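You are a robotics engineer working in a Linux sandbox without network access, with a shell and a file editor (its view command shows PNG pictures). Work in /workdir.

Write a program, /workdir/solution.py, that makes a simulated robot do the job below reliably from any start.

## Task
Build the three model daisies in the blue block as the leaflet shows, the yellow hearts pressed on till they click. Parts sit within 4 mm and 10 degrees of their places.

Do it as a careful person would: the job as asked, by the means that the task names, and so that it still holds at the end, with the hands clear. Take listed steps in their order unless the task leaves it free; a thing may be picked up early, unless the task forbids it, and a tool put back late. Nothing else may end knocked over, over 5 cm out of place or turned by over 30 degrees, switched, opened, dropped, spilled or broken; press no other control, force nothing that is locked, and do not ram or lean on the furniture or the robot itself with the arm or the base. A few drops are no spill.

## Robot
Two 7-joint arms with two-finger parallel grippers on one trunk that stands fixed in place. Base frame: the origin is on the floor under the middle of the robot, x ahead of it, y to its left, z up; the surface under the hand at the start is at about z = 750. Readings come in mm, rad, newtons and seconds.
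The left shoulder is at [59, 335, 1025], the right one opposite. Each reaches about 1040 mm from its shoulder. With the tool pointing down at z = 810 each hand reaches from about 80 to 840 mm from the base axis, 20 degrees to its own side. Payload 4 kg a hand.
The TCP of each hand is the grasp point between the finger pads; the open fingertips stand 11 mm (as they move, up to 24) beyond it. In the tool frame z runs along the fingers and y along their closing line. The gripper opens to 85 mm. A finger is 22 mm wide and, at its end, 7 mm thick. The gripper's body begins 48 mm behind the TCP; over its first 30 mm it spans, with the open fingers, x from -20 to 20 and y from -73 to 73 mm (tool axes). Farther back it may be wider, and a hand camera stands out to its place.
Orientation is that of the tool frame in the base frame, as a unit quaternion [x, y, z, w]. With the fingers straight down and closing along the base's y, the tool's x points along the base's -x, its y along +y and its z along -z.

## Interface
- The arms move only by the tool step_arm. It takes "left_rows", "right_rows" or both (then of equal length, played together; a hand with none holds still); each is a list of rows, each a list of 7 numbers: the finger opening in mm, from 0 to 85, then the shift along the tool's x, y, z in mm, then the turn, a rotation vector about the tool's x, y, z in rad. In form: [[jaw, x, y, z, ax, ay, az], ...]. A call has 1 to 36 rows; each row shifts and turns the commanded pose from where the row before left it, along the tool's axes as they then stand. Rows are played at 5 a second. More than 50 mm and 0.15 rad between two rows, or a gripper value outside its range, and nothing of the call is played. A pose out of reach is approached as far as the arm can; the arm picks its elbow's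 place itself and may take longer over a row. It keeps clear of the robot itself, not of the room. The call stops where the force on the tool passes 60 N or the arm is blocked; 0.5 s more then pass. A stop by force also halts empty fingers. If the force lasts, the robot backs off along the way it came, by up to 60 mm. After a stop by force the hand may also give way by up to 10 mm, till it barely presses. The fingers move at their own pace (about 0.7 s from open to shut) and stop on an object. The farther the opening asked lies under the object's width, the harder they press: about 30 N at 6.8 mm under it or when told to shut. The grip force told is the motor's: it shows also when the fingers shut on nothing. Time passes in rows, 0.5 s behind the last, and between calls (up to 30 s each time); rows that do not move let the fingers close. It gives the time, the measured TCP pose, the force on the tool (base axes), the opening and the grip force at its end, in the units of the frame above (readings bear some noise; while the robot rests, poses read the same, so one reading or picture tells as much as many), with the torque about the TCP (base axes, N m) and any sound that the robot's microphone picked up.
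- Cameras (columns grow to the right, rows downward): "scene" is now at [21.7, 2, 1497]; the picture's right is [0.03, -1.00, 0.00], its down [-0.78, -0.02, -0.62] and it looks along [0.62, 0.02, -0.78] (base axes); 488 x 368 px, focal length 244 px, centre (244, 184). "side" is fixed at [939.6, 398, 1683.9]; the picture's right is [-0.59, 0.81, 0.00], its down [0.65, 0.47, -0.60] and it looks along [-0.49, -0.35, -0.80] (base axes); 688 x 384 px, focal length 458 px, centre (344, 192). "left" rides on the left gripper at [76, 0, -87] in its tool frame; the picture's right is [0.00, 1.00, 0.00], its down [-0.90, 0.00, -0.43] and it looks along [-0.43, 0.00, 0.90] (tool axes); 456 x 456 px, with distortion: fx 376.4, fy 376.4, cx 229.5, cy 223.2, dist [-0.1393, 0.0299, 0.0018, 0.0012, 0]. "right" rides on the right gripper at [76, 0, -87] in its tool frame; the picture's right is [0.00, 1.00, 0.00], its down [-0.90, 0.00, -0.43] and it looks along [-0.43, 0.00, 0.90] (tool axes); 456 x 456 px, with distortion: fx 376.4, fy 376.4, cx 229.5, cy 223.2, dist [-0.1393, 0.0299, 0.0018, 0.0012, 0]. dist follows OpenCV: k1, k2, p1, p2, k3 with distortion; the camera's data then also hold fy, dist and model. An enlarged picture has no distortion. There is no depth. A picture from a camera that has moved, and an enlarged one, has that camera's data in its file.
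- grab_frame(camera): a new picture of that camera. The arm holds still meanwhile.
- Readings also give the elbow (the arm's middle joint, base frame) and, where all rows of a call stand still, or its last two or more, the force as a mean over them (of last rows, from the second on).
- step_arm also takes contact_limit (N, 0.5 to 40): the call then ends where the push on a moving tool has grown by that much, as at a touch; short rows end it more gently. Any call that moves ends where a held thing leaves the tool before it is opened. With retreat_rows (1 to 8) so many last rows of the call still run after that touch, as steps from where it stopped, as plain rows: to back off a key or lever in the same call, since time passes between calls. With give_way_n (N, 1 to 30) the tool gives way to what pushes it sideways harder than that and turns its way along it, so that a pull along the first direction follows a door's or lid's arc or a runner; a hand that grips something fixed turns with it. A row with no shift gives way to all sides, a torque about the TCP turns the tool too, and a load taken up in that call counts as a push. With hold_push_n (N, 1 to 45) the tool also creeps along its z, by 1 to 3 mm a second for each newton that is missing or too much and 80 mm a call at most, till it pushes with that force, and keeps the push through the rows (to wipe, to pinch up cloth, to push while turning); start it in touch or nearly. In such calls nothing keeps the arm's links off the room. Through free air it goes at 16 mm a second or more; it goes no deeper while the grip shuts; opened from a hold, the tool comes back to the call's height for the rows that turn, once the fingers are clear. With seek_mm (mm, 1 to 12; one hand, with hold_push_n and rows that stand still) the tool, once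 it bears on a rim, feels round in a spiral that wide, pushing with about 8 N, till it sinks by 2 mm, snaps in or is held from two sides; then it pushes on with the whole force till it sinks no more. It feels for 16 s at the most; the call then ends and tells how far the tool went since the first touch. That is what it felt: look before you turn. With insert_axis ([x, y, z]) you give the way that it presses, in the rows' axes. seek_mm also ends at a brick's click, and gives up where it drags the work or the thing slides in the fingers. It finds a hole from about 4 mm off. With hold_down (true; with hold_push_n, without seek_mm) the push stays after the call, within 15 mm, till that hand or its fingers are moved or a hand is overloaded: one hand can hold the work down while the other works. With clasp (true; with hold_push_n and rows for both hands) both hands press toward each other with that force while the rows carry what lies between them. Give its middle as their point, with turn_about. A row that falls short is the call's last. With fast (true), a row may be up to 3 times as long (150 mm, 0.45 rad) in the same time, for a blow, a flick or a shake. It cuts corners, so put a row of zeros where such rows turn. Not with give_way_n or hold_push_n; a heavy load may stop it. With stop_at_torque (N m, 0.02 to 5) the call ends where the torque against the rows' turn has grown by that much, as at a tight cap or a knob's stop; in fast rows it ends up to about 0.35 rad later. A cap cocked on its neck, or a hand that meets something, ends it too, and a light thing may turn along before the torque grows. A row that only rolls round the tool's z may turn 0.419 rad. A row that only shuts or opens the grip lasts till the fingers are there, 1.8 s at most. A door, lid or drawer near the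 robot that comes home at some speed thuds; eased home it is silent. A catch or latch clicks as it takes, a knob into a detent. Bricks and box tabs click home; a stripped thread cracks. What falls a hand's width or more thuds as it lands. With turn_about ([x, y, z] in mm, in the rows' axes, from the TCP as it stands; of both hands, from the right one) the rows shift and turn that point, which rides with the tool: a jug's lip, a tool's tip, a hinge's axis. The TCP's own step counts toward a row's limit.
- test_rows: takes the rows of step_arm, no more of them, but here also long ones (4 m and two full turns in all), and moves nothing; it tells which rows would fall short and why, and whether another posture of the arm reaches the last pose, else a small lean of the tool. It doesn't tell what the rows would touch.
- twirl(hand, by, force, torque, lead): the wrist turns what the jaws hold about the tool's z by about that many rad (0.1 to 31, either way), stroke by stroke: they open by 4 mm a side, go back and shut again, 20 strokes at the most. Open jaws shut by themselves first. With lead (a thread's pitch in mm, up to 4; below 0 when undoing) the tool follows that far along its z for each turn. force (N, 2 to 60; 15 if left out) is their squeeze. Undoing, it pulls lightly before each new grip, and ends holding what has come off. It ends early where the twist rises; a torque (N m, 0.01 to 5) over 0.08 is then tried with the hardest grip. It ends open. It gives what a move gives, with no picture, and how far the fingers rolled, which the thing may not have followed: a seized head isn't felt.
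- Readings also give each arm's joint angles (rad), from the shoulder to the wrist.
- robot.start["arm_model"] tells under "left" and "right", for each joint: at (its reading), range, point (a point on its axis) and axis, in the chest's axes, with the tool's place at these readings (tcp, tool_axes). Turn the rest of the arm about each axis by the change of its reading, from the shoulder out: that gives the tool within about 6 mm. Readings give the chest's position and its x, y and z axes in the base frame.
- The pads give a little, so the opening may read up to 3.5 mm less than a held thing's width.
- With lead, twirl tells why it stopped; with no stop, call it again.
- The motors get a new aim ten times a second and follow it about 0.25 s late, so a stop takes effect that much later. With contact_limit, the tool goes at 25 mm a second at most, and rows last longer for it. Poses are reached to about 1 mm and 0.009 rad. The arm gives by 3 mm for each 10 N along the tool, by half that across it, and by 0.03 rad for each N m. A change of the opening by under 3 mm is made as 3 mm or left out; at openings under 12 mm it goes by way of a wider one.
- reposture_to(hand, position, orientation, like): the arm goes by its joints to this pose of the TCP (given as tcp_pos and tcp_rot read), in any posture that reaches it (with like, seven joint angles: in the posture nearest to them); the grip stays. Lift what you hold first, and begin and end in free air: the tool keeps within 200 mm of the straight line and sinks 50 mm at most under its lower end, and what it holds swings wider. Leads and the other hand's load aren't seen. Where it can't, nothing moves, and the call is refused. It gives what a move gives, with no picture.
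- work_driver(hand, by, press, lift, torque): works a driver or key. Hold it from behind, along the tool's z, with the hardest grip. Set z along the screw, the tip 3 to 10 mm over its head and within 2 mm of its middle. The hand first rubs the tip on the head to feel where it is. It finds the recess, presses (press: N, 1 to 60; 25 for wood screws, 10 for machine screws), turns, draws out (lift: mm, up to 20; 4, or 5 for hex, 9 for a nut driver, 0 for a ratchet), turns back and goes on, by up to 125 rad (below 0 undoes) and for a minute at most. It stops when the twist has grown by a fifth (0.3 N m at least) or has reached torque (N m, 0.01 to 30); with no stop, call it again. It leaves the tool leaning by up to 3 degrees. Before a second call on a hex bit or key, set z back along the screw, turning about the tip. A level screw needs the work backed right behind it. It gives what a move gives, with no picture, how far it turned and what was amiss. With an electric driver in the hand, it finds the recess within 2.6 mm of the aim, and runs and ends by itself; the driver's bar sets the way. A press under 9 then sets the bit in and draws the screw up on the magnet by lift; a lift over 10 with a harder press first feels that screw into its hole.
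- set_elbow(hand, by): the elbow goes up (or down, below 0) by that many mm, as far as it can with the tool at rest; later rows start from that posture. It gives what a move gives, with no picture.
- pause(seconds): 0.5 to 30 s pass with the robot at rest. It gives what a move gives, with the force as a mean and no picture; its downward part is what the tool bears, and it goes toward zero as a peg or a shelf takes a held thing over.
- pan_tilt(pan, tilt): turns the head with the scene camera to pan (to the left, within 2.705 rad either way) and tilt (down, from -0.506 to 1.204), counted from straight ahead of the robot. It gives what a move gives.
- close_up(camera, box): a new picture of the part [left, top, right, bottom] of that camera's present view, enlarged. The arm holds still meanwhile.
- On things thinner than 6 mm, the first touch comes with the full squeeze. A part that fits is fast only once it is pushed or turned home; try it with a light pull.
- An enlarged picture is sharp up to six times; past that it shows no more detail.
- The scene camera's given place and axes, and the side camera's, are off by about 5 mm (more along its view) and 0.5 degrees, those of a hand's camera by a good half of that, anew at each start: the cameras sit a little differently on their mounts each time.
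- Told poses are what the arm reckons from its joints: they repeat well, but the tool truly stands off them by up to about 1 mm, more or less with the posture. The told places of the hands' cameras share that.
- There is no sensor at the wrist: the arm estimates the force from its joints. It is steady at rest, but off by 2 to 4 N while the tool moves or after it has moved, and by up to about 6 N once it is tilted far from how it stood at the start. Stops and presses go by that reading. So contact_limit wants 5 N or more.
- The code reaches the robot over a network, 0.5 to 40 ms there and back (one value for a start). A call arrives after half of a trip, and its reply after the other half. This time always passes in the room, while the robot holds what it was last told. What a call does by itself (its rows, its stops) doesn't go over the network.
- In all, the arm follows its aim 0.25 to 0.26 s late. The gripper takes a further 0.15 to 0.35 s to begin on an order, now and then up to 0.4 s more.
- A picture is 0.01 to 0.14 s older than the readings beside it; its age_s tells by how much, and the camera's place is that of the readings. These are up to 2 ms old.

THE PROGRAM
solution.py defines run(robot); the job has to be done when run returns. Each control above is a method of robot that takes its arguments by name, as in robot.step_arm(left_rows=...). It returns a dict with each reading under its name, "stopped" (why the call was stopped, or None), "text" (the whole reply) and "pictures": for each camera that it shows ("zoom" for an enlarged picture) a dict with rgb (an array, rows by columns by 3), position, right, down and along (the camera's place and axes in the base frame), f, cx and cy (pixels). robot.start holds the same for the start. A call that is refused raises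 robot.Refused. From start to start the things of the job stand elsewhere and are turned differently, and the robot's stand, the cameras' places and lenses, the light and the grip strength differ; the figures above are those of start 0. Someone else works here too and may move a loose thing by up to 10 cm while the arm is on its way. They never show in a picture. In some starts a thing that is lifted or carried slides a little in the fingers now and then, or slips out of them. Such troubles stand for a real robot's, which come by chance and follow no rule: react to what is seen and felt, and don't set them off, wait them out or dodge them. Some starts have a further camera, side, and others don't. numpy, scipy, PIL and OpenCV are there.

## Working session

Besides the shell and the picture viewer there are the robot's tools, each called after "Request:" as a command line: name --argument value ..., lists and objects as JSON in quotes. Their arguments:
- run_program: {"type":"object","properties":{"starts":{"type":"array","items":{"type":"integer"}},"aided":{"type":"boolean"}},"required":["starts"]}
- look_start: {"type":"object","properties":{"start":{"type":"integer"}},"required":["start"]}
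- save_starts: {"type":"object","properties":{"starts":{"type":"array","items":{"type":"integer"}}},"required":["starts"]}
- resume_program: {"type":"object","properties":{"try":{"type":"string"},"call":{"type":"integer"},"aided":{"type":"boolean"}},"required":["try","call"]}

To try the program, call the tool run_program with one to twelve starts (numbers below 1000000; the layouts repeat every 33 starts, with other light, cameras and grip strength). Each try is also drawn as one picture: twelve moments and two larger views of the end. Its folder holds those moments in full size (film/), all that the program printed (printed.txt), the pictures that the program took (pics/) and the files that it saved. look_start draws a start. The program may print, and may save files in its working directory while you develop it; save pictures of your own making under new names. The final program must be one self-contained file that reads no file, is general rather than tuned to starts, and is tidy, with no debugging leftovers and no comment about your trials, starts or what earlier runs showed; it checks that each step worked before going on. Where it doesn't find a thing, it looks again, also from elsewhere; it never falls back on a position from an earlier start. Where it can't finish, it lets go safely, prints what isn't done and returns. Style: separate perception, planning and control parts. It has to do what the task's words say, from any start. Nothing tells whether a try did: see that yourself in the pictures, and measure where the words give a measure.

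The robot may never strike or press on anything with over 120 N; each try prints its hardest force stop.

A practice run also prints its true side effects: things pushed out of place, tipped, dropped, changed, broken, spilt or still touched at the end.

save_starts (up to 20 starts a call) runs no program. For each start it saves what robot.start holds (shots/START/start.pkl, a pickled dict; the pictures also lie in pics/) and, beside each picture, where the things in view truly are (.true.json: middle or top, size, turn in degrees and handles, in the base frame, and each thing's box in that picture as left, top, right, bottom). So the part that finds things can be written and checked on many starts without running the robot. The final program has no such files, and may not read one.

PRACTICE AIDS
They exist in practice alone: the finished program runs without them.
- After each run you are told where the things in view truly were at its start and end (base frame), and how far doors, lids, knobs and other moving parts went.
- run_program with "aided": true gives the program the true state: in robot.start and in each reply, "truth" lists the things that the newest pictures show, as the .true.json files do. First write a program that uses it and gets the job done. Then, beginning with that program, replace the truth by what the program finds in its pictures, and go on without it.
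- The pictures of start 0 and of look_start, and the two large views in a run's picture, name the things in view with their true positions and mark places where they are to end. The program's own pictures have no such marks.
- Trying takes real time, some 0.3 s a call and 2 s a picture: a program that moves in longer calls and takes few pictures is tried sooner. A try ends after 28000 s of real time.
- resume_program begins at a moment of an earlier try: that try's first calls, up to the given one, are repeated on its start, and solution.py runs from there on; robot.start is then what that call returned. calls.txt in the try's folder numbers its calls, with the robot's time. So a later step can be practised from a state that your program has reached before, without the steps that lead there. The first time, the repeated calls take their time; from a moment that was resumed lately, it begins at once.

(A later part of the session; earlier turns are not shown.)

```bash
cd /workdir; cat src/00_head.py src/60_job.py
```

```text
"""Build three model daisies in the blue block: stems, leaf pairs, calyxes, petal rings, hearts.

Lengths are in mm, poses are 4 x 4 matrices in the base frame. A part's own frame has its origin in
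the middle of its underside and z along its hole or shaft.
The file has five parts: geometry, perception, planning, control and the job itself.
"""
import collections
import contextlib
import copy
import itertools
from dataclasses import dataclass, field, replace

import cv2
import numpy as np
from scipy.linalg import block_diag
from scipy.spatial.transform import Rotation

# ======================================================================================================
# Geometry
# ======================================================================================================

UP = np.array([0.0, 0.0, 1.0])
TOOL_DOWN = np.diag([-1.0, 1.0, -1.0])
TABLE_Z = 750.0
BOARD_Z = TABLE_Z + 12.0


class Setback(Exception):
    """A step didn't work; the caller may look again and retry."""


class Lost(Setback):
    """A thing can't be found, however one looks."""


def unit(v):
    return np.asarray(v, float) / np.linalg.norm(v)


def turn(axis, degrees):
    return Rotation.from_rotvec(unit(axis) * np.radians(degrees)).as_matrix()


def make_pose(rotation=None, position=(0.0, 0.0, 0.0)):
    pose = np.eye(4)
    if rotation is not None:
        pose[:3, :3] = rotation
    pose[:3, 3] = position
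    return pose


def moved(pose, shift):
    return make_pose(pose[:3, :3], pose[:3, 3] + shift)


def carry(pose, points):
    """Points given in a pose's frame, expressed in the frame that the pose is given in."""
    return np.asarray(points, float) @ pose[:3, :3].T + pose[:3, 3]


def turned(pose, rotation, pivot):
    return make_pose(rotation, pivot - rotation @ pivot) @ pose


def spun(pose, degrees):
    """A pose turned about its own z by each of some angles."""
    return np.array([pose @ make_pose(turn(UP, d)) for d in degrees])


def inverse(pose):
    return np.linalg.inv(pose)


def separation(a, b):
    """How far two poses are apart, a turn counting as at a lever of 150 mm."""
    step = inverse(a) @ b
    return max(np.linalg.norm(step[:3, 3]), 150 * Rotation.from_matrix(step[:3, :3]).magnitude())


def angle_between(a, b):
    return np.degrees(np.arctan2(np.linalg.norm(np.cross(a, b)), np.dot(a, b)))


def swing(a, b):
    """The shortest rotation that takes direction a to direction b."""
    axis = np.cross(a, b)
    if np.linalg.norm(axis) < 1e-9:
        axis = np.cross(a, [0.6, 0.8, 0.0])
    return turn(axis, angle_between(a, b))


def heading(degrees):
    return np.array([np.cos(np.radians(degrees)), np.sin(np.radians(degrees)), 0.0])


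def azimuth(v):
    return np.degrees(np.arctan2(v[1], v[0]))


def hand_rotation(yaw, tilt):
    """The hand points down and leans by tilt toward the heading yaw; its camera is on top if tilt > 0."""
    return turn(UP, yaw) @ TOOL_DOWN @ turn([0, 1, 0], tilt)


def grid(*axes):
    return np.array(list(itertools.product(*axes)), float)


def span(low, high, step):
    return np.linspace(low, high, int(np.ceil(abs(high - low) / step)) + 1)


CAMERA_MOUNT = make_pose(np.array([[0, 1, 0], [-0.9024, 0, -0.4309], [-0.4309, 0, 0.9024]]).T, [76.3, 0, -87])
PAD_HALF, PAD_TIP, PAD_BACK = 11.0, 24.3, -13.2     # finger pads in the tool frame, jaws nearly shut
PAD_MIDDLE = np.array([0.0, 0.0, PAD_TIP - 9])      # about where a held part touches them


# ======================================================================================================
# The job
# ======================================================================================================

TURNS = 24              # a daisy is given up after so many steps that get it no further
TOUCH, FIRMEST = 8.0, 48.0      # newtons
AIMS = np.array([(0, 0, 0), (0, 0, 0), (1, 0, 0), (-1, 0, 0), (0, 1, 0), (0, -1, 0), (2, 0, 0), (-2, 0, 0)])
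FEELERS = [np.zeros(3)] + [radius * heading(yaw + 33 * radius) for radius, yaw in grid((0.9, 1.8), (0, 180, 90, 270))]


class Builder:
    """Takes parts and puts them on the daisies."""

    def __init__(self, robot):
        self.link, self.scene = Link(robot), Scene()
        self.crew = Crew(self.link, self.scene)
        self.lookout = Lookout(self.crew)
        self.is_upset = False
        self.redone = collections.Counter()
        self.doubts = []

    def prepare(self):
        for hand in self.crew.hands:
            hand.glide(moved(hand.aim, max(0.0, SAFE_Z - hand.aim[2, 3]) * UP), 30)
        for hand in self.crew.hands:
            self.crew.park(hand)
            self.lookout.calibrate(hand)
        for attempt in range(4):
            with contextlib.suppress(Setback):
                return self.lookout.survey(by_hands=attempt % 2 == 1, anew=True)
        raise Lost("the block on its board isn't to be found")

    def grip(self, part, transfer, hover):
        """Look at a part from so high over it, go down and close the fingers on it."""
        hand, shape = transfer.hand, part.shape
        self.crew.make_way(hand)
        hand.set_jaw(shape.width + transfer.opening)
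        grip = part.pose @ inverse(transfer.load_pose)
        way = way_up(grip)
        self.crew.travel(hand, moved(grip, hover * way))
        self.lookout.check_part(hand, part, carry(grip, PAD_MIDDLE))
        grip = part.pose @ inverse(transfer.load_pose)
        if not hand.creep(grip, way, (24, 14)):
            hand.feel(grip, TOUCH, 3.0)
        short = (inverse(hand.pose) @ grip)[:3, 3]
        if np.linalg.norm(short) > 3.5:
            raise Setback(f"something is in the way to the {shape.name}")
        hand.take(shape, moved(transfer.load_pose, short * (1, 0, 1)))

    def pick(self, part, transfer):
        hand, grip = transfer.hand, part.pose @ inverse(transfer.load_pose)
        lift = 45.0 if part in self.scene.loose else part.shape.entry + 14
        self.lookout.misses.append(part.middle)
        try:
            self.grip(part, transfer, max(HOVER, lift - 7))
            self.scene.remove(part)
            self.lookout.misses.pop()
        finally:
            hand.back_off(grip, lift)
        self.lookout.check_load(hand)

    def _placement(self, hand, destination):
        best = best_placement(hand, hand.load, hand.load_pose, destination, self.scene, strict=False)
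        if best is None:
            raise Setback(f"the {hand.side} hand can't bring the {hand.load.name} there")
        return best[1]

    def set_down(self, hand, spots):
        placement = self._placement(hand, spots)
        self.crew.travel(hand, spots.aiming_pose(placement, hand.load_pose))
        self.lookout.check_load(hand)
        part = Part(hand.load, placement @ hand.load_pose)
        sink = min(part.lowest, Body.of_hand(hand.width).lowest(placement) - 1) - BOARD_Z
        hand.feel(moved(placement, -sink * UP), TOUCH)
        hand.let_go()
        self.scene.loose.append(settled(part))
        hand.glide(moved(hand.aim, 45 * UP))

    def line_up(self, hand, daisy):
        """Bring the held part over its place till the camera agrees. Returns the tool pose in which it is seated."""
        host = daisy.parts[0] if daisy.parts else self.scene.block
        for _ in range(3):
            destination = daisy_destination(self.scene, daisy, hand.load)
            placement = self._placement(hand, destination)
            self.crew.travel(hand, destination.aiming_pose(placement, hand.load_pose))
            place = inverse(host.pose) @ placement @ hand.load_pose
            if not self.lookout.check_load(hand):
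                break
            seated = self.lookout.check_place(hand, daisy) @ place @ inverse(hand.load_pose)
            if angle_between(seated[:3, 2], placement[:3, 2]) < 6 and np.linalg.norm((seated - placement)[:3, 3]) < 12:
                return seated
        raise Setback(f"the {hand.load.name} has shifted in the fingers")

    def slide_home(self, hand, seated, axis):
        """Lower the held part by feel, and feel round where it catches. Returns whether it is on its place.

        A light grip can't feel the seat: there the camera has to show that the part came down undisturbed.
        """
        shape = hand.load
        narrows = shape.entry - CALYX.seat * (shape is LEAF)

        def height():
            return (hand.pose[:3, 3] - seated[:3, 3]) @ axis

        hand.glide(moved(seated, (shape.entry + 12) * axis))
        if hand.creep(seated, axis, narrows + np.array([9, 6, 3.5])):
            return False
        for offset in FEELERS:
            if offset.any():
                hand.glide(moved(seated, offset + (height() + 3) * axis), 2.0)
            if not hand.feel(moved(seated, offset - (1.5 if shape.is_soft else 10) * axis), TOUCH, 2.0):
                return shape.is_soft and self.lookout.check_load(hand)
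            if not shape.leeway < height() < shape.entry - 5:
                return abs(height()) < shape.leeway
        return shape in FITTINGS

    def fit(self, hand, daisy):
        """Put the held part in its place, let go and draw back. Where it misses, aim a little to each side."""
        shape, daisy.is_in_doubt = hand.load, True
        for aside in AIMS:
            seated = self.line_up(hand, daisy)
            seated = moved(seated, shape.catch * turn(UP, azimuth(seated[:3, 0])) @ aside)
            part = Part(shape, seated @ hand.load_pose)
            axis, clicks = part.pose[:3, 2], self.link.clicks
            try:
                if self.slide_home(hand, seated, axis) or self.link.clicks > clicks:
                    hand.let_go()
                    daisy.parts.append(part)
                    return
            finally:
                daisy.has_clicked = shape is HEART and self.link.clicks > clicks
                if shape in STEMS and hand.load is None:
                    hand.glide(moved(hand.aim, -45 * hand.aim[:3, 2]))
                else:
                    hand.glide(moved(seated, (shape.entry + 12) * axis))
        raise Setback(f"the {shape.name} doesn't go on")

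    def deliver(self, part, daisy):
        """Bring a part to its daisy, or, where it lies badly for that, to a better place on the board."""
        destination = daisy_destination(self.scene, daisy, part.shape)
        if part.shape is RING and part.tilt > 90:
            part.shape = UPTURNED_RING
        transfer, goal = plan_delivery(self.crew.hands, part, destination, self.scene)
        if transfer is None:
            self.lookout.misses.append(part.middle)
            raise Setback(f"there is no way to take the {part.shape.name}")
        self.pick(part, transfer)
        if goal is destination:
            self.fit(transfer.hand, daisy)
        else:
            self.set_down(transfer.hand, goal)

    def press(self, daisy):
        """Push a heart down with the shut fingertips, harder and harder till it clicks."""
        hand, pose = plan_press(self.crew.hands, daisy, self.scene)
        self.crew.make_way(hand)
        hand.set_jaw(0)
        self.crew.travel(hand, moved(pose, 25 * UP))
        try:
            hand.creep(pose, UP, (15, 9, 4))
            clicks, idle, goal = self.link.clicks, hand.force[2], moved(pose, -2 * UP)
            while not daisy.has_clicked and hand.force[2] - idle < FIRMEST and (pose - goal)[2, 3] < 55:
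                drift = (hand.pose - pose)[:3, 3]
                if drift[2] < -9:
                    raise Setback("the fingertips found no heart to press")
                goal = moved(goal, -4 * UP - 0.5 * drift * (1, 1, 0))
                hand.push(goal)
                daisy.has_clicked = self.link.clicks > clicks
        finally:
            hand.glide(moved(pose, 25 * UP), 8)

    def confirm(self, daisy):
        """See that a daisy's newest part sits right. If it doesn't, it is put on anew or sought on the table."""
        part = daisy.parts[-1]
        pose = self.lookout.check_fitted(daisy, part)
        if pose is None and not daisy.has_clicked and self.lookout.is_loose(part.shape):
            return self.scene.remove(part)
        rise = 0.0 if pose is None else (pose - self.scene.place(daisy, part.shape))[2, 3]
        too_high = rise > 4 and not daisy.has_clicked
        askew = pose is not None and part.shape is LEAF and abs(self.scene.leaf_turn(pose)) > 6
        if (too_high or askew) and self.redone[daisy, part.shape] < 2:
            self.redone[daisy, part.shape] += 1
            part.pose = pose
            return self.deliver(part, daisy)
        if pose is None or too_high:
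            self.doubts.append(f"The {part.shape.name} of the daisy with the {daisy.stem.name} may not sit right.")
        elif part.shape is LEAF:
            part.pose = moved(pose, -rise * UP)
        daisy.is_in_doubt = False

    def set_true(self, daisy):
        """Take a finished daisy by its heart, stand it upright and turn its leaves along the block."""
        heart = daisy.parts[-1]
        transfer, change = plan_truing(self.crew.hands, daisy, self.scene)
        hand, grip = transfer.hand, heart.pose @ inverse(transfer.load_pose)
        try:
            self.grip(heart, transfer, HOVER)
            hand.glide(change @ hand.aim, 2.0)
            daisy.move(change)
        finally:
            if hand.load:
                hand.let_go()
            hand.back_off(grip, 30)

    def true_up(self, daisy):
        """Look a finished daisy over and set it right. Returns whether it was then seen to stand true."""
        for tries_left in reversed(range(6)):
            is_seen = self.lookout.check_stance(daisy)
            is_true = daisy.overhang < 2.3 and abs(self.scene.leaf_turn(daisy.parts[1].pose)) < 5
            if is_seen and is_true:
                return True
            with contextlib.suppress(Setback):
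                if tries_left and not is_true:
                    self.set_true(daisy)
        return False

    def recover(self):
        """After a setback: lay down what a hand still holds and look at everything anew."""
        for hand in self.crew.hands:
            if hand.load:
                with contextlib.suppress(Setback):
                    self.lookout.check_load(hand)
            if hand.load:
                self.set_down(hand, BareSpots(self.scene, hand.load))
        self.lookout.survey()
        for daisy in self.scene.daisies:
            if daisy.is_in_doubt and daisy.missing:
                self.lookout.check_next(daisy)
        self.is_upset = False

    def advance(self, daisy):
        """Take the next step that a daisy needs."""
        if self.is_upset:
            self.recover()
        elif daisy.is_in_doubt and daisy.parts:
            self.confirm(daisy)
        elif daisy.missing:
            daisy.is_in_doubt = False
            self.deliver(self.lookout.find(daisy.missing[0]), daisy)
        else:
            self.press(daisy)

    def build(self):
        """Do each of the leaflet's steps for all daisies before the next, the shortest daisy first."""
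        waiting = sorted(self.scene.daisies, key=lambda daisy: daisy.stem.height)
        turns = collections.Counter()
        while waiting:
            daisy = min(waiting, key=lambda daisy: (not daisy.is_in_doubt, min(len(daisy.parts), len(FITTINGS))))
            turns[daisy, len(daisy.parts)] += 1
            try:
                self.advance(daisy)
            except Lost as loss:
                print(loss)
                turns[daisy, len(daisy.parts)] += TURNS
            except Setback as setback:
                print(f"Trying again: {setback}")
                self.is_upset = True
            if daisy.is_done or turns[daisy, len(daisy.parts)] > TURNS:
                waiting.remove(daisy)

    def finish(self):
        if any(hand.load for hand in self.crew.hands):
            with contextlib.suppress(Setback):
                self.recover()
        with contextlib.suppress(Setback):
            self.crew.make_way()


def run(robot):
    builder = Builder(robot)
    try:
        builder.prepare()
    except Setback as setback:
        print(f"Nothing is built: {setback}")
        return
    builder.build()
    for daisy in builder.scene.daisies:
        if not daisy.is_done:
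            step = f"from the {daisy.missing[0].name} on" if daisy.missing else "whose heart hasn't clicked"
            builder.doubts.append(f"Not done: the daisy with the {daisy.stem.name}, {step}.")
        elif not builder.true_up(daisy):
            builder.doubts.append(f"The daisy with the {daisy.stem.name} may not stand quite true.")
    builder.finish()
    print("\n".join(builder.doubts) or "All three daisies are built.")
```

```bash
cd /workdir; cat src/50_lookout.py src/45_crew.py
```

```text
class Lookout:
    """Takes the cameras where they are needed and keeps the scene up to date."""

    def __init__(self, crew):
        self.crew, self.scene = crew, crew.scene
        self.head_error = np.zeros(3)
        self.misses = []                        # places where a part couldn't be taken; thrice where none was found

    def calibrate(self, hand):
        results = []
        while len(results) < 3 and not any(share > 0.42 for _, share in results):
            if results:
                hand.glide(moved(hand.aim, (70, 0, 0)), 30)
            views = {}
            for opening in PAD_FACES:
                hand.set_jaw(opening)
                views[opening] = hand.view(carry(hand.pose, (PAD_HALF, 0, 5)), 24 + 0.3 * opening)
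                views[opening].camera, views[opening].hidden[:] = CAMERA_MOUNT, 0
            results.append(camera_mount(views))
        hand.mount = max(results, key=lambda result: result[1])[0]

    def _sweep(self):
        """Pictures of the work area from the hands, high over it."""
        views = []
        for y, x in grid((340, 1, -340), (340, 640)):
            target = np.array([x, y, BOARD_Z])
            hand = self.crew.nearest(target)
            with contextlib.suppress(Setback):
                self.crew.go_look(hand, target, (0, 15, 30), 480)
                views.append(hand.view())
        if not views:
            raise Setback("the hands get no view of the table")
        return views

    def _furnish(self, views):
        overhead = Overhead(views, WORK_AREA)
        board, wood = spot_board(overhead, views, self.scene.block)
        leaflet = board and spot_leaflet(overhead, views, board, wood)
        if leaflet is None:
            raise Setback("the board with the leaflet isn't to be seen")
        self.scene.board, self.scene.leaflet = board, leaflet

    def _inspect_block(self):
        block, views = self.scene.block, []
        hand = self.crew.nearest(block.middle)
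        for slants in ((8, 20, 30), (42, 52)):
            self.crew.go_look(hand, block.middle, slants, 320, range(-60, 61, 20))
            views.append(hand.view(block.middle, 150))
        pose = locate_block(block, views, (14, 7, 3, 1.5))
        if pose is None:
            raise Setback("the block isn't where it was seen")
        self.scene.move_block(pose)

    def survey(self, by_hands=False, anew=False):
        """Find the loose parts, and the block if it has moved; anew, the board and the leaflet too.

        A hand's close look at the block shows how far the head camera is off.
        """
        scene = self.scene
        views = self._sweep() if by_hands else self.crew.head_views(self.head_error)
        seen = spot_block(Overhead(views, WORK_AREA), views)
        if anew and seen is None:
            raise Setback("the block isn't to be seen")
        if anew or seen and np.linalg.norm(seen.middle - scene.block.middle) > 7:
            scene.move_block(seen.pose)
            if anew:
                self._furnish(views)
            self._inspect_block()
        if anew and not by_hands:
            error = scene.block.middle - seen.middle
            self.head_error = self.head_error + error
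            for view in views:
                view.camera = moved(view.camera, error)
            self._furnish(views)
        masked = [carry(thing.pose, solid) for thing in scene.standing[1:] for solid in thing.shape.solids]
        scene.loose = spot_parts(views, swollen(masked, 8.0), scene.block)

    def _misses_near(self, point):
        return sum(np.linalg.norm(miss - point) < 25 for miss in self.misses)

    def _inspect(self, guess):
        """Look at a part from above and from the side; from another side where it was missed before."""
        shape, misses = guess.shape, self._misses_near(guess.middle)
        distance, half = (240, 0.6 * shape.height) if shape in STEMS else (180, shape.radius + 20)
        yaws = np.arange(0, 360, 20)
        if shape in STEMS or shape is LEAF:
            yaws = azimuth(guess.pose[:3, 2 if shape in STEMS else 0]) + grid((90, 270), (-35, -15, 0, 15, 35)).sum(1)
        if misses:
            yaws = np.random.default_rng(misses).permutation(yaws)[:len(yaws) // 2]
        nearest = self.crew.nearest(guess.middle)
        for hand in (nearest, self.crew.other(nearest)):
            with contextlib.suppress(Setback):
                views = []
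                for slants in ((0, 12), (45, 35, 55)):
                    self.crew.go_look(hand, guess.middle, slants, distance, yaws if views or shape in STEMS else None)
                    views.append(hand.view(guess.middle, half))
                part = locate_part(guess, views)
                if part:
                    self.scene.fixtures["board"] = board_edge(self.scene.board, part, views)
                return part
        return None

    def _inspect_neighbours(self, part):
        """Place what lies close round a part exactly, too."""
        def is_close(other):
            reach = 0 if other is part or other.shape in STEMS else other.shape.radius + 45
            return np.linalg.norm(other.middle - part.middle) < reach

        placed = [self._inspect(other) if is_close(other) else other for other in self.scene.loose]
        self.scene.loose = [other for other in placed if other]

    def find(self, shape):
        """A loose part of a shape, placed exactly."""
        scene = self.scene
        for attempt in range(12):
            guesses = [part for part in scene.loose if part.shape is shape]
            guess = min(guesses, key=lambda part: self._misses_near(part.middle), default=None)
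            if guess and self._misses_near(guess.middle):
                self._inspect_neighbours(guess)
            part = guess and self._inspect(guess)
            if part:
                scene.loose[scene.loose.index(guess)] = part
                if shape in STEMS and part.lowest > BOARD_Z + 6:
                    scene.fixtures.setdefault(shape.name, rest_balls(part))
                return part
            if guess:
                self.misses += [guess.middle] * 3
            self.survey(by_hands=attempt % 3 == 2)
        raise Lost(f"no {shape.name} is to be found")

    def check_part(self, hand, part, spot):
        """A last look at the spot where a part is to be gripped."""
        pose = relocate(part, hand.view(spot, 50 if part.shape in STEMS else part.shape.radius + 14))
        if pose is None:
            raise Setback(f"the {part.shape.name} isn't where it was")
        part.pose = pose

    def check_load(self, hand):
        """See how a part sits in the fingers. Returns whether that could be made out; a lost part is a setback."""
        shape, pose = hand.load, hand.pose @ hand.load_pose
        grip = np.clip(carry(inverse(hand.load_pose), PAD_MIDDLE)[2], 0, shape.height)
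        if shape in STEMS:
            view = hand.view(carry(pose, 0.5 * grip * UP), 0.6 * grip, of_load=True)
        else:
            view = hand.view(carry(pose, shape.middle), shape.radius + 10, of_load=True)
        load_pose, share = locate_load(shape, hand.pose, hand.load_pose, view)
        if share > 0.35 and (hand.is_holding or shape.is_soft):
            hand.load_pose = load_pose
            return True
        if not hand.is_holding:
            hand.let_go()
            raise Setback(f"the {shape.name} isn't in the {hand.side} hand")
        return False

    def check_place(self, hand, daisy):
        """The pose of the block or the stem that the held part goes to, as that hand's camera sees it."""
        scene, foot = self.scene, self.scene.foot(daisy)
        if daisy.parts:
            pose = locate_stem(daisy, foot, hand.view(foot + (daisy.stem.height - 10) * UP, 26))
            if pose is None:
                raise Setback(f"the tip of the {daisy.stem.name} isn't where it was")
            daisy.move(pose @ inverse(daisy.parts[0].pose))
            return pose
        view = hand.view()
        if view.project(foot + HOLE_DEPTH * UP).min() < 10:
            return scene.block.pose
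        pose = locate_block(scene.block, [view], (5, 2.5, 1.2))
        if pose is None:
            raise Setback("the block isn't where it was")
        if np.linalg.norm((pose - scene.block.pose)[:3, 3]) > 5:
            scene.move_block(pose)
        return pose

    def _look_round(self, target, half, locate, rise=0.0):
        """The pose that two views of a spot on a daisy give, or None, after looks from up to four places.

        The hand goes as if to look at a spot that is higher by rise.
        """
        hand = self.crew.working or self.crew.nearest(target)
        yaws = azimuth(self.scene.block.pose[:3, 0]) + grid((90, 270), range(-55, 56, 22)).sum(1)
        views = []
        for look in range(4):
            with contextlib.suppress(Setback):
                yaw = self.crew.go_look(hand, target + rise * UP, (50, 40, 60), 190, yaws)
                apart = [other for other in yaws if 55 < angle_between(heading(other), heading(yaw)) < 135]
                yaws = apart if look % 2 == 0 and apart else yaws
                views.append(hand.view(target, half))
                pose = locate(views[-2:]) if len(views) > 1 else None
                if pose is not None:
                    return pose
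            if look == 1:
                hand, yaws = self.crew.other(hand), np.arange(0, 360, 20)
        return None

    def check_fitted(self, daisy, part):
        """The pose of a part that was put on a daisy, or None."""
        shape, foot = part.shape, self.scene.foot(daisy)
        spot, half = ((shape.height - 45) * UP, 55) if shape in STEMS else (shape.middle, shape.radius + 16)
        pose = self._look_round(carry(part.pose, spot), half, lambda views: locate_fitted(part, daisy, foot, views))
        if pose is not None:
            daisy.move(daisy.leaning(foot, carry(pose, spot)))
        return pose

    def check_stance(self, daisy):
        """See how a finished daisy leans and how its leaves are turned. Returns whether all could be made out.

        The stem's foot is looked at like the heart, so that the errors of arm and camera cancel between them.
        """
        stem, leaf, *_, heart = daisy.parts
        wings, top = self.check_fitted(daisy, leaf), self.check_fitted(daisy, heart)
        if wings is not None:
            leaf.pose = spun(leaf.pose, [self.scene.leaf_turn(wings) - self.scene.leaf_turn(leaf.pose)])[0]
        base = carry(stem.pose, (HOLE_DEPTH + 14) * UP)
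        shaft = self._look_round(base, 25, lambda views: locate_shaft(daisy, views), (leaf.middle - base)[2])
        if shaft is not None:
            daisy.move(shaft @ inverse(stem.pose))
        return all(pose is not None for pose in (wings, top, shaft))

    def is_loose(self, shape):
        """Whether a part that was thought to be on a daisy lies about."""
        for by_hands in (False, True):
            self.survey(by_hands)
            if self.scene.surplus(shape) > 0:
                self.scene.loose = [part for part in self.scene.loose if part.shape is not shape or self._inspect(part)]
            if self.scene.surplus(shape) > 0:
                return True
        return False

    def check_next(self, daisy):
        """After a mishap, see whether the part that was meant for a daisy went on all the same."""
        daisy.parts.append(Part(daisy.missing[0], self.scene.place(daisy, daisy.missing[0])))
        if self.check_fitted(daisy, daisy.parts[-1]) is None:
            daisy.parts.pop()


class Crew:
    """Both arms in the scene. One works while the other waits at its own side."""

    def __init__(self, link, scene):
        self.link, self.scene = link, scene
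        self.hands = [Hand(link, "left"), Hand(link, "right")]
        self.working = None

    def nearest(self, point):
        return self.hands[0 if point[1] > 0 else 1]

    def other(self, hand):
        return self.hands[hand is self.hands[0]]

    def obstacles(self, hand):
        other = self.other(hand)
        return np.vstack([self.scene.obstacles(), arm_balls(other.kinematics, other.joints)])

    def _route(self, hand, goal):
        return find_route(hand.kinematics, hand.joints, hand.aim, goal, hand.body, self.obstacles(hand))

    def park(self, hand):
        """Take a hand out of the way and out of the head camera's view, into its usual posture."""
        home = hand.kinematics.forward(PARK_JOINTS[None])[0][0]
        route = self._route(hand, home) if self.scene.block else None
        if route is None:
            hand.glide(moved(hand.aim, max(0.0, SAFE_Z - hand.aim[2, 3]) * UP), 30)
            route = self._route(hand, home)
        if route is not None:
            hand.follow(route)
        if route is None or np.abs(hand.joints - PARK_JOINTS).max() > 0.5:
            hand.reposture(home, PARK_JOINTS)
        self.working = None

    def make_way(self, hand=None):
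        if self.working not in (None, hand):
            self.park(self.working)

    def travel(self, hand, goal):
        self.make_way(hand)
        if hand.body.gap(goal, self.obstacles(hand)) < 0:
            raise Setback(f"the {hand.side} hand has no room at {goal[:3, 3].round()}")
        route = self._route(hand, goal)
        for change_posture in (hand.raise_elbow, lambda: self.park(hand)):
            if route is None and self.working:
                change_posture()
                route = self._route(hand, goal)
        if route is None:
            raise Setback(f"the {hand.side} hand finds no way to {goal[:3, 3].round()}")
        self.working = hand
        hand.follow(route)

    def go_look(self, hand, target, slants, distance, yaws=None):
        """Bring a hand's camera to a view of the target, at the first slant that gives one. Returns its yaw."""
        self.make_way(hand)
        obstacles = self.obstacles(hand)
        choices = (choice for far, slant in itertools.product((1.0, 1.3), slants)
                   for choice in viewpoints(hand, target, slant, far * distance, obstacles, yaws))
        choices = list(itertools.islice(choices, 3))
        if not choices:
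            raise Setback(f"the {hand.side} hand has no view of {target.round()}")
        pose, yaw = next((c for c in choices if self._route(hand, c[0]) is not None), choices[0])
        self.travel(hand, pose)
        return yaw

    def head_views(self, error):
        """Enlarged pictures of the whole work area from the head, whose camera is off its told place by error."""
        self.make_way()
        self.link.call("pan_tilt", pan=0.0, tilt=1.05)
        picture = self.link.call("grab_frame", camera="scene")["pictures"]["scene"]
        whole = View(picture)
        height, width = whole.rgb.shape[:2]
        pixels = whole.project(grid(*WORK_AREA.T, [BOARD_Z]))
        low, high = np.maximum(pixels.min(0), 0), np.minimum(pixels.max(0), (width, height))
        size = max((high - low) / (width, height)) / 2.9 * np.array([width, height])
        corners = grid(*(np.linspace(a, b - s, int(np.ceil((b - a) / s))) for a, b, s in zip(low, high, size)))
        camera = moved(whole.camera, error)
        return [View(self.link.close_up("scene", (*corner, *(corner + size))), camera) for corner in corners]
```

```bash
cd /workdir; cat src/20_locate.py src/40_control.py
```

```text
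# ======================================================================================================
# Perception: close looks
# ======================================================================================================

PAD_FACES = {0.0: (0.78, 5.83, -13.0, 21.45), 40.0: (22.06, 27.28, -14.47, 19.77)}    # by opening: y from, to, z from, to


def camera_mount(views):
    """How a hand's camera truly sits, and the support for it, from views of the pads in the tool's frame, by opening."""
    sights = []
    for opening, (inner, outer, back, tip) in PAD_FACES.items():
        faces, tips = ([grid([PAD_HALF], (side * inner, side * outer), z) for side in (1, -1)]
                       for z in ((back, tip - 3), (tip - 2.5, tip)))
        sights.append((Shape("pads", "white", faces, marks=[(end, (1, 0, 0)) for end in tips]), views[opening]))
    eye, across = CAMERA_MOUNT[:3, 3], CAMERA_MOUNT[:3, :2]
    starts = [make_pose(None, across @ shift) for shift in grid(*[span(-7, 7, 3.5)] * 2)]
    pose = best_fit(sights[:1], starts, eye, freedom((), [(way, 4) for way in across.T]), (2.5, 1.2))[0]
    ways = freedom([(axis, 0.35) for axis in np.eye(3)], [(way, 4) for way in np.eye(3)])
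    pose = fit(sights, fit(sights[:1], pose, eye, ways, (1.0,)), eye, ways, (1.0, 0.6, 0.4))
    return inverse(pose) @ CAMERA_MOUNT, support(sights, pose)


def shifts(*sizes):
    """Freedom to shift by so many mm along the base's x, y and z, as far as sizes are given."""
    return list(zip(np.eye(3), sizes))


def locate_block(guess, views, reaches):
    """The block's pose near a guess, or None."""
    ways = freedom([(UP, 3)], shifts(6, 6))
    pose, share = best_fit([(BLOCK, view) for view in views], [guess.pose], BLOCK.middle, ways, reaches)
    return pose if share > 0.2 else None


def reconcile(part, views):
    """Shift the cameras of two views till their lines of sight to a part meet; the arm errs anew in each posture."""
    across = unit(np.cross(*(part.middle - view.camera[:3, 3] for view in views)))
    seen = [fit([(part.shape, view)], part.pose, part.middle, freedom((), [(way, 3) for way in view.camera[:3, :2].T]),
                (3, 1.6))[:3, 3] for view in views]
    skew = np.clip((seen[1] - seen[0]) @ across, -4.5, 4.5) * across
    for view, side in zip(views, (0.5, -0.5)):
        view.camera = moved(view.camera, side * skew)


def resting_rotations(part):
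    """The ways in which a part may have come to rest."""
    shape, rotation = part.shape, part.pose[:3, :3]
    if shape in STEMS:
        return [rotation, turn(UP, 180) @ rotation]
    if shape is LEAF:
        return [turn(UP, azimuth(rotation[:, 0])) @ turn((1, 0, 0), roll) for roll in (0, 180, 90, -90)]
    tipped = [] if shape is RING else [turn(heading(yaw), tilt) for yaw in range(0, 360, 30) for tilt in (80, 115)]
    return [np.eye(3), turn((1, 0, 0), 180)] + tipped


def levelled(part, views):
    """The part laid exactly flat where it lies nearly so, and turned about its axis so that its y is level."""
    shape, rotation = part.shape, part.pose[:3, :3]
    rest = min((0, 90, 180), key=lambda tilt: abs(tilt - part.tilt))
    is_flat = abs(rest - part.tilt) < (7 if shape in (CALYX, HEART) else 5) and shape not in STEMS
    if shape.is_round:
        rotation = turn(UP, azimuth(rotation[:, 2])) @ turn((0, 1, 0), rest if is_flat else part.tilt)
    elif is_flat and rest != 90:
        rotation = swing(rotation[:, 2], UP * np.sign(rotation[2, 2])) @ rotation
    pose = make_pose(rotation, part.middle - rotation @ shape.middle)
    if is_flat:
        ways = freedom([(UP, 3)] if rest == 90 or not shape.is_round else [], shifts(8, 8, 8))
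        pose = fit([(shape, view) for view in views], pose, part.middle, ways, (1.2, 0.8))
    return Part(shape, pose)


def shows_petals(ring, view):
    """Whether light and dark take turns round a ring's rim as its petals make them; other pale things have none."""
    rim = view.project(carry(ring.pose, lathe((RING.radius, 2), sides=360)))
    waves = np.abs(np.fft.rfft(sample(view.layer("white"), [rim])[0])) ** 2
    return waves[PETALS] > 0.25 * waves[6:].sum()


def locate_part(guess, views):
    """The part near a guess, from views from above and from the side, or None."""
    shape, rotations = guess.shape, resting_rotations(guess)
    sights = [(shape, view) for view in views]
    ways = freedom([(axis, 15) for axis in np.eye(3)], shifts(8, 8, 8))

    def poses(middles, rotations):
        return [make_pose(rotation, middle - rotation @ shape.middle) for middle in middles for rotation in rotations]

    on_table = guess.middle + grid((-9, 0, 9), (-9, 0, 9), [TABLE_Z - BOARD_Z])
    starts = poses([guess.middle], rotations[:2]) + poses(on_table, rotations[:1])
    part = Part(shape, best_fit(sights, starts, shape.middle, ways, (8, 4, 2))[0])
    reconcile(part, views)
    pose, share = best_fit(sights, [part.pose] + poses([part.middle], rotations), shape.middle, ways, (3, 1.6, 0.9), 5)
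    part = levelled(Part(shape, pose), views)
    if share < 0.45 or not TABLE_Z - 6 < part.lowest < BOARD_Z + 45:
        return None
    if shape is RING and not any(shows_petals(part, view) for view in views):
        return None
    floors = np.array([TABLE_Z, BOARD_Z] + [BOARD_Z + REST_HEIGHT - 6] * (shape in STEMS)) - part.lowest
    if np.abs(floors).min() < 3.5:
        part.pose = moved(part.pose, floors[np.abs(floors).argmin()] * UP)
        slide_into_place(part, views[:1], (1.5, 0.9), twist=0.5)
    return part


def relocate(part, view):
    """A lying part's pose as the hand over it sees it, or None if it isn't there."""
    ways = freedom([] if part.shape.is_round else [(UP, 3)], shifts(2, 2))
    pose, share = best_fit([(part.shape, view)], [part.pose], part.shape.middle, ways, (3, 1.6, 0.9))
    return pose if share > 0.35 else None


def board_edge(board, part, views):
    """Obstacles for the board near a part that lies beside it or over its edge."""
    if part.lowest > BOARD_Z - 4:
        return np.zeros((0, 4))
    board = Part(BOARD, board.pose)
    slide_into_place(board, views, (10, 5, 2.5, 1.2), twist=0.3)
    half = BOARD.bounds[1] - 2
    points = grid(span(-half[0], half[0], 4), span(-half[1], half[1], 4), half[2:])
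    points = carry(board.pose, points)
    return balls(points[np.linalg.norm(points - part.middle, axis=1) < 60 + part.shape.height / 2], 2)


def locate_load(shape, tool, load_pose, view):
    """A held part's pose in the tool's frame, and the support for it. It can slide, swivel and roll between the pads."""
    sights, (across, closing, along) = [(HELD_RING if shape is RING else shape, view)], tool[:3, :3].T
    pose = tool @ load_pose
    grip = carry(inverse(load_pose), PAD_MIDDLE) * UP
    turns = [(across, 0.5), (along, 0.5)] + ([] if shape.is_round else [(pose[:3, 2], 5)])
    starts = spun(pose, (0,) if shape.is_round else (0, -6, 6))
    sight = unit(carry(pose, grip) - view.camera[:3, 3])
    ways = freedom(turns + [(closing, 0.6)], [(np.cross(closing, sight), 1.5), (closing, 0.6), (sight, 0.2)])
    steady = best_fit(sights, starts, grip, ways, (2.5, 1.4, 0.8))
    if steady[1] > 0.7 or shape.is_soft:
        return inverse(tool) @ steady[0], steady[1]
    starts = [moved(turned(pose, turn(closing, swivel), carry(pose, grip)), slide * way) for swivel in (0, -8, 8, -18, 18, -32, 32)
              for way in (pose[:3, 2], np.cross(closing, pose[:3, 2])) for slide in (0, -5, 5)]
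    ways = freedom(turns + [(closing, 5)], [(across, 3), (closing, 0.6), (along, 3)])
    slipped = best_fit(sights, starts, grip, ways, (3, 1.6, 0.8))
    pose, share = slipped if slipped[1] > steady[1] + 0.15 else steady
    return inverse(tool) @ pose, share


def crown(daisy):
    """What shows in green of an unfinished daisy from above, in its stem's frame."""
    stem, last = daisy.stem, daisy.parts[-1].shape
    if last is RING:
        return Shape("tip", "green", [lathe((2, RING.height - RING.seat), (2, -2), (1.1, 0)) + stem.height * UP])
    solids = [stem.solids[-1], CALYX.solids[0] + (stem.height - CALYX.seat) * UP] if last is CALYX else stem.solids
    leaves = [carry(inverse(daisy.parts[0].pose) @ leaf.pose, solid) for leaf in daisy.parts[1:2] for solid in LEAF.solids]
    return Shape("tip", "green", solids, screens=swollen(leaves, 1.5))


def locate_stem(daisy, foot, view):
    """The pose of a stem that leans any way in its hole, or None."""
    starts = [change @ daisy.parts[0].pose for change in daisy.leanings(foot, 3.5)]
    ways = freedom([(axis, 1.5) for axis in np.eye(3)[:2]], shifts(1.2, 1.2))
    pose, share = best_fit([(crown(daisy), view)], starts, np.zeros(3), ways, (2.2, 1.2, 0.7))
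    return pose if share > 0.4 else None


def locate_shaft(daisy, views):
    """The pose of a stem whose tip has been placed, from where it comes out of the block, or None."""
    stem = daisy.parts[0]
    shaft = Shape("shaft", "green", [lathe((3.5, HOLE_DEPTH + 3), (3.5, HOLE_DEPTH + 24))], screens=stem.shape.solids)
    ways = freedom([(axis, 2) for axis in np.eye(3)[:2]])
    pose, share = best_fit([(shaft, view) for view in views], [stem.pose], stem.shape.height * UP, ways, (6, 3, 1.5, 0.8))
    return pose if share > 0.35 else None


def hides_calyx(pose, view):
    """Whether hardly any green shows where a ring is thought to sit; the leaflet's print can mimic its outline."""
    inside = view.cover([carry(pose, lathe((20, 1)))]) > view.hidden
    return (view.layer("green")[inside] > 0.2).sum() < 90 * view.scale(pose[:3, 3]) ** 2


def locate_fitted(part, daisy, foot, views):
    """The pose of a part that was put on a daisy, or None."""
    shape, sights = part.shape, [(part.shape, view) for view in views]
    turns = [(axis, 1.5) for axis in np.eye(3)[:2]] + ([] if shape.is_round else [(UP, 8)])
    ways = freedom(turns, shifts(4, 4, 4))
    starts = [moved(change @ part.pose, rise * UP) for change in daisy.leanings(foot, 7) for rise in (0, 7)]
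    pose, share = best_fit(sights, starts, shape.middle, ways, (4, 2, 1))
    if share < 0.6 and not shape.is_round:
        starts = [pose, *spun(daisy.leaning(foot, foot + UP) @ part.pose, range(0, 180, 12))]
        pose, _ = best_fit(sights, starts, shape.middle, ways, (7, 4, 2, 1))
    reconcile(Part(shape, pose), views)
    pose, share = best_fit(sights, [pose], shape.middle, ways, (2, 1))
    if share < 0.6 or shape is RING and not all(hides_calyx(pose, view) for view in views):
        return None
    way = carry(pose, shape.middle) - foot
    return pose if np.linalg.norm(way[:2]) < 4 + LEAN * way[2] else None


# ======================================================================================================
# Control
# ======================================================================================================

SAFE_Z = 1090.0          # a hand this high is over everything on the table


class Link:
    """The line to the robot; it keeps the newest readings and counts the clicks heard."""

    def __init__(self, robot):
        self.robot = robot
        self.readings = dict(robot.start)
        self.clicks = 0

    def call(self, name, **arguments):
        try:
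            reply = getattr(self.robot, name)(**arguments)
        except self.robot.Refused as refusal:
            raise Setback(f"{name} was refused: {refusal}") from refusal
        self.readings.update(reply)
        self.clicks += sum(line.startswith("heard") and ("snap" in line or "click" in line) for line in reply["text"].splitlines())
        return reply

    def close_up(self, camera, box):
        return self.call("close_up", camera=camera, box=[int(round(b)) for b in box])["pictures"]["zoom"]


class Hand:
    """One arm with its gripper and camera. Aim is the pose that the arm was last sent to."""

    def __init__(self, link, side):
        self.link, self.side = link, side
        self.kinematics = Kinematics(link.readings, side)
        self.lens = link.readings["pictures"][side]
        self.mount = CAMERA_MOUNT
        self.aim = self.pose
        self.jaw = 85.0
        self.soft_bite = 2.0                    # the jaws shut by this much under a soft part's width
        self.load = self.load_pose = None

    def _reading(self, name):
        return np.array(self.link.readings[f"{self.side}_{name}"], float)

    @property
    def pose(self):
        return make_pose(Rotation.from_quat(self._reading("tcp_rot")).as_matrix(), self._reading("tcp_pos"))

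    @property
    def joints(self):
        return self._reading("joint angles")

    @property
    def width(self):
        return float(self._reading("width"))

    @property
    def force(self):
        return self._reading("force")

    @property
    def body(self):
        return Body.of_hand(self.width, self.load, self.load_pose)

    @property
    def is_holding(self):
        if self.load is None:
            return False
        if self.load.is_soft:
            return self._reading("gripper_force") > 0.4
        return self.jaw + 1.5 < self.width < self.load.width + 2.5

    @property
    def lag(self):
        return separation(self.aim, self.pose)

    def _step(self, poses, options):
        rows = []
        for pose in poses:
            step = inverse(self.aim) @ pose
            rows.append([self.jaw, *step[:3, 3].tolist(), *Rotation.from_matrix(step[:3, :3]).as_rotvec().tolist()])
            self.aim = pose
        return self.link.call("step_arm", **{f"{self.side}_rows": rows}, **options)["stopped"]

    def play(self, poses, **options):
        """Step through tool poses. Returns whether a contact limit ended it; any other stop is a setback.

        The gripper may take a lightly held part for lost when it isn't, so such a stop doesn't end the move.
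        """
        restarts = 3 if self.load and self.load.is_soft else 0
        while poses:
            start, batch = self.aim, poses[:36]
            stopped, played = self._step(batch, options), len(batch)
            if stopped and "as much as was asked" in stopped:
                way = unit(self.aim[:3, 3] - start[:3, 3])
                self.aim = moved(self.aim, way * (way @ (self.pose[:3, 3] - self.aim[:3, 3])))
                return True
            if stopped:
                self.aim, restarts = self.pose, restarts - 1
                if restarts < 0 or "left the tool" not in stopped:
                    raise Setback(f"the {self.side} hand {stopped}")
                played = np.argmin([separation(self.aim, pose) for pose in batch])
            poses = poses[played:]
        return False

    def line_to(self, goal):
        start = to_station(self.aim)
        return np.array([start, near_twist(to_station(goal), start[5])])

    def _run(self, corners, shift):
        stations = np.vstack([corners[:1], along_route(corners, shift)])
        ending = stations[-2] + np.array([[0.6], [0.9], [1.0], [1.0]]) * (stations[-1] - stations[-2])
        self.play(list(to_poses(np.vstack([stations[1:-1], ending]))))

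    def follow(self, corners, shift=ROW_SHIFT):
        """Run along a route, slow down, come to rest, and make up for what is then amiss."""
        self._run(corners, shift)
        if self.lag > 2.2:
            self.rest()
        if 2.2 < self.lag < 25:
            goal, self.aim = self.aim, self.pose
            self._run(self.line_to(goal), 10)
        if self.lag > 5:
            self.aim = self.pose
            raise Setback(f"the {self.side} hand fell short of its pose")

    def glide(self, goal, shift=15.0):
        """A short straight move."""
        self.follow(self.line_to(goal), shift)

    def creep(self, goal, way, distances):
        """Close in on a goal in stages, making up at each for how the arm hangs off its line. Returns whether it touched."""
        for distance in distances:
            if self.feel(moved(goal, distance * way), 12, 4.0):
                return True
            error = self.pose[:3, 3] - self.aim[:3, 3]
            self.aim = moved(self.aim, 0.7 * (error - way * (way @ error)))
        return False

    def feel(self, goal, limit, shift=2.5):
        """A slow straight move that ends at a touch. Returns whether it touched."""
        return self.play(list(to_poses(along_route(self.line_to(goal), shift))), contact_limit=limit)

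    def push(self, goal):
        """Set the aim beyond what the tool bears on, so that the arm presses like a spring."""
        self.play([*to_poses(along_route(self.line_to(goal), 2.0)), goal, goal])

    def back_off(self, grip, distance):
        """Rise from the pose of a grip, if the hand has come as far as that."""
        if np.linalg.norm((self.aim - grip)[:3, 3]) < 30:
            self.glide(moved(self.aim, distance * way_up(grip)))

    def rest(self):
        self.play([self.aim] * 3)

    def raise_elbow(self):
        self.link.call("set_elbow", hand=self.side, by=200)
        self.aim = self.pose

    def reposture(self, pose, joints):
        self.link.call("reposture_to", hand=self.side, position=pose[:3, 3].tolist(),
                       orientation=Rotation.from_matrix(pose[:3, :3]).as_quat().tolist(), like=joints.tolist())
        self.aim = self.pose

    def set_jaw(self, opening):
        if abs(opening - self.jaw) > 0.5:
            self.jaw = float(opening)
            self.rest()

    def take(self, shape, load_pose):
        opening, self.load, self.load_pose = self.jaw, shape, load_pose
        self.set_jaw(max(0.0, shape.width - (self.soft_bite if shape.is_soft else 7)))
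        if not self.is_holding:
            self.load, self.soft_bite = None, min(2.6, self.soft_bite + 0.1 * shape.is_soft)
            self.set_jaw(opening)
            raise Setback(f"the fingers missed the {shape.name}")

    def let_go(self):
        opening, self.load = self.load.width + OPENING, None
        self.set_jaw(opening)

    def view(self, target=None, half=None, of_load=False):
        """A picture of the space within half mm of a target, or of all that the camera sees."""
        camera = self.pose @ self.mount
        size = self.lens["rgb"].shape[0]
        box = (0, 0, size, size)
        if target is not None:
            local = carry(inverse(camera), target)
            offset = local[:2] / max(local[2], 1.0)
            middle = self.lens["f"] * offset * (1 + self.lens["dist"][0] * min(offset @ offset, 0.8))
            reach = np.clip(self.lens["f"] * half / max(local[2], 1.0), size / 12, size / 2)
            middle = np.clip(middle + (self.lens["cx"], self.lens["cy"]), reach, size - reach)
            box = (*(middle - reach), *(middle + reach))
        view = View(self.link.close_up(self.side, box), camera)
        solids = [grid(*zip(*corners)) for corners in finger_boxes(self.width) + HAND_BOXES[:1]]
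        if self.load and not of_load:
            solids += [carry(self.load_pose, solid) for solid in self.load.solids]
        view.hidden = view.cover([carry(self.pose, solid) for solid in solids])
        return view
```

```bash
cd /workdir; cat build.sh; awk 'length>120 {print FILENAME": "FNR": "length}' src/*.py; python3 -m pyflakes --version; python3 -m pylint --version; python3 -m flake8 --version; python3 -m pycodestyle --version
```

```text
#!/bin/bash
cd /workdir; cat src/[0-9]*.py $@ > solution.py; python3 -c "import ast;ast.parse(open('solution.py').read())"
src/05_shapes.py: 129: 123
src/05_shapes.py: 147: 124
src/05_shapes.py: 248: 122
src/10_view.py: 5: 121
src/10_view.py: 37: 126
src/15_survey.py: 13: 125
src/15_survey.py: 18: 121
src/15_survey.py: 23: 126
src/20_locate.py: 5: 122
src/20_locate.py: 9: 121
src/20_locate.py: 125: 121
src/20_locate.py: 136: 131
src/20_locate.py: 150: 123
src/20_locate.py: 167: 122
src/30_plan.py: 48: 122
src/30_plan.py: 223: 121
src/40_control.py: 22: 131
src/40_control.py: 132: 125
python3.13: No module named pyflakes
python3.13: No module named pylint
python3.13: No module named flake8
python3.13: No module named pycodestyle
```

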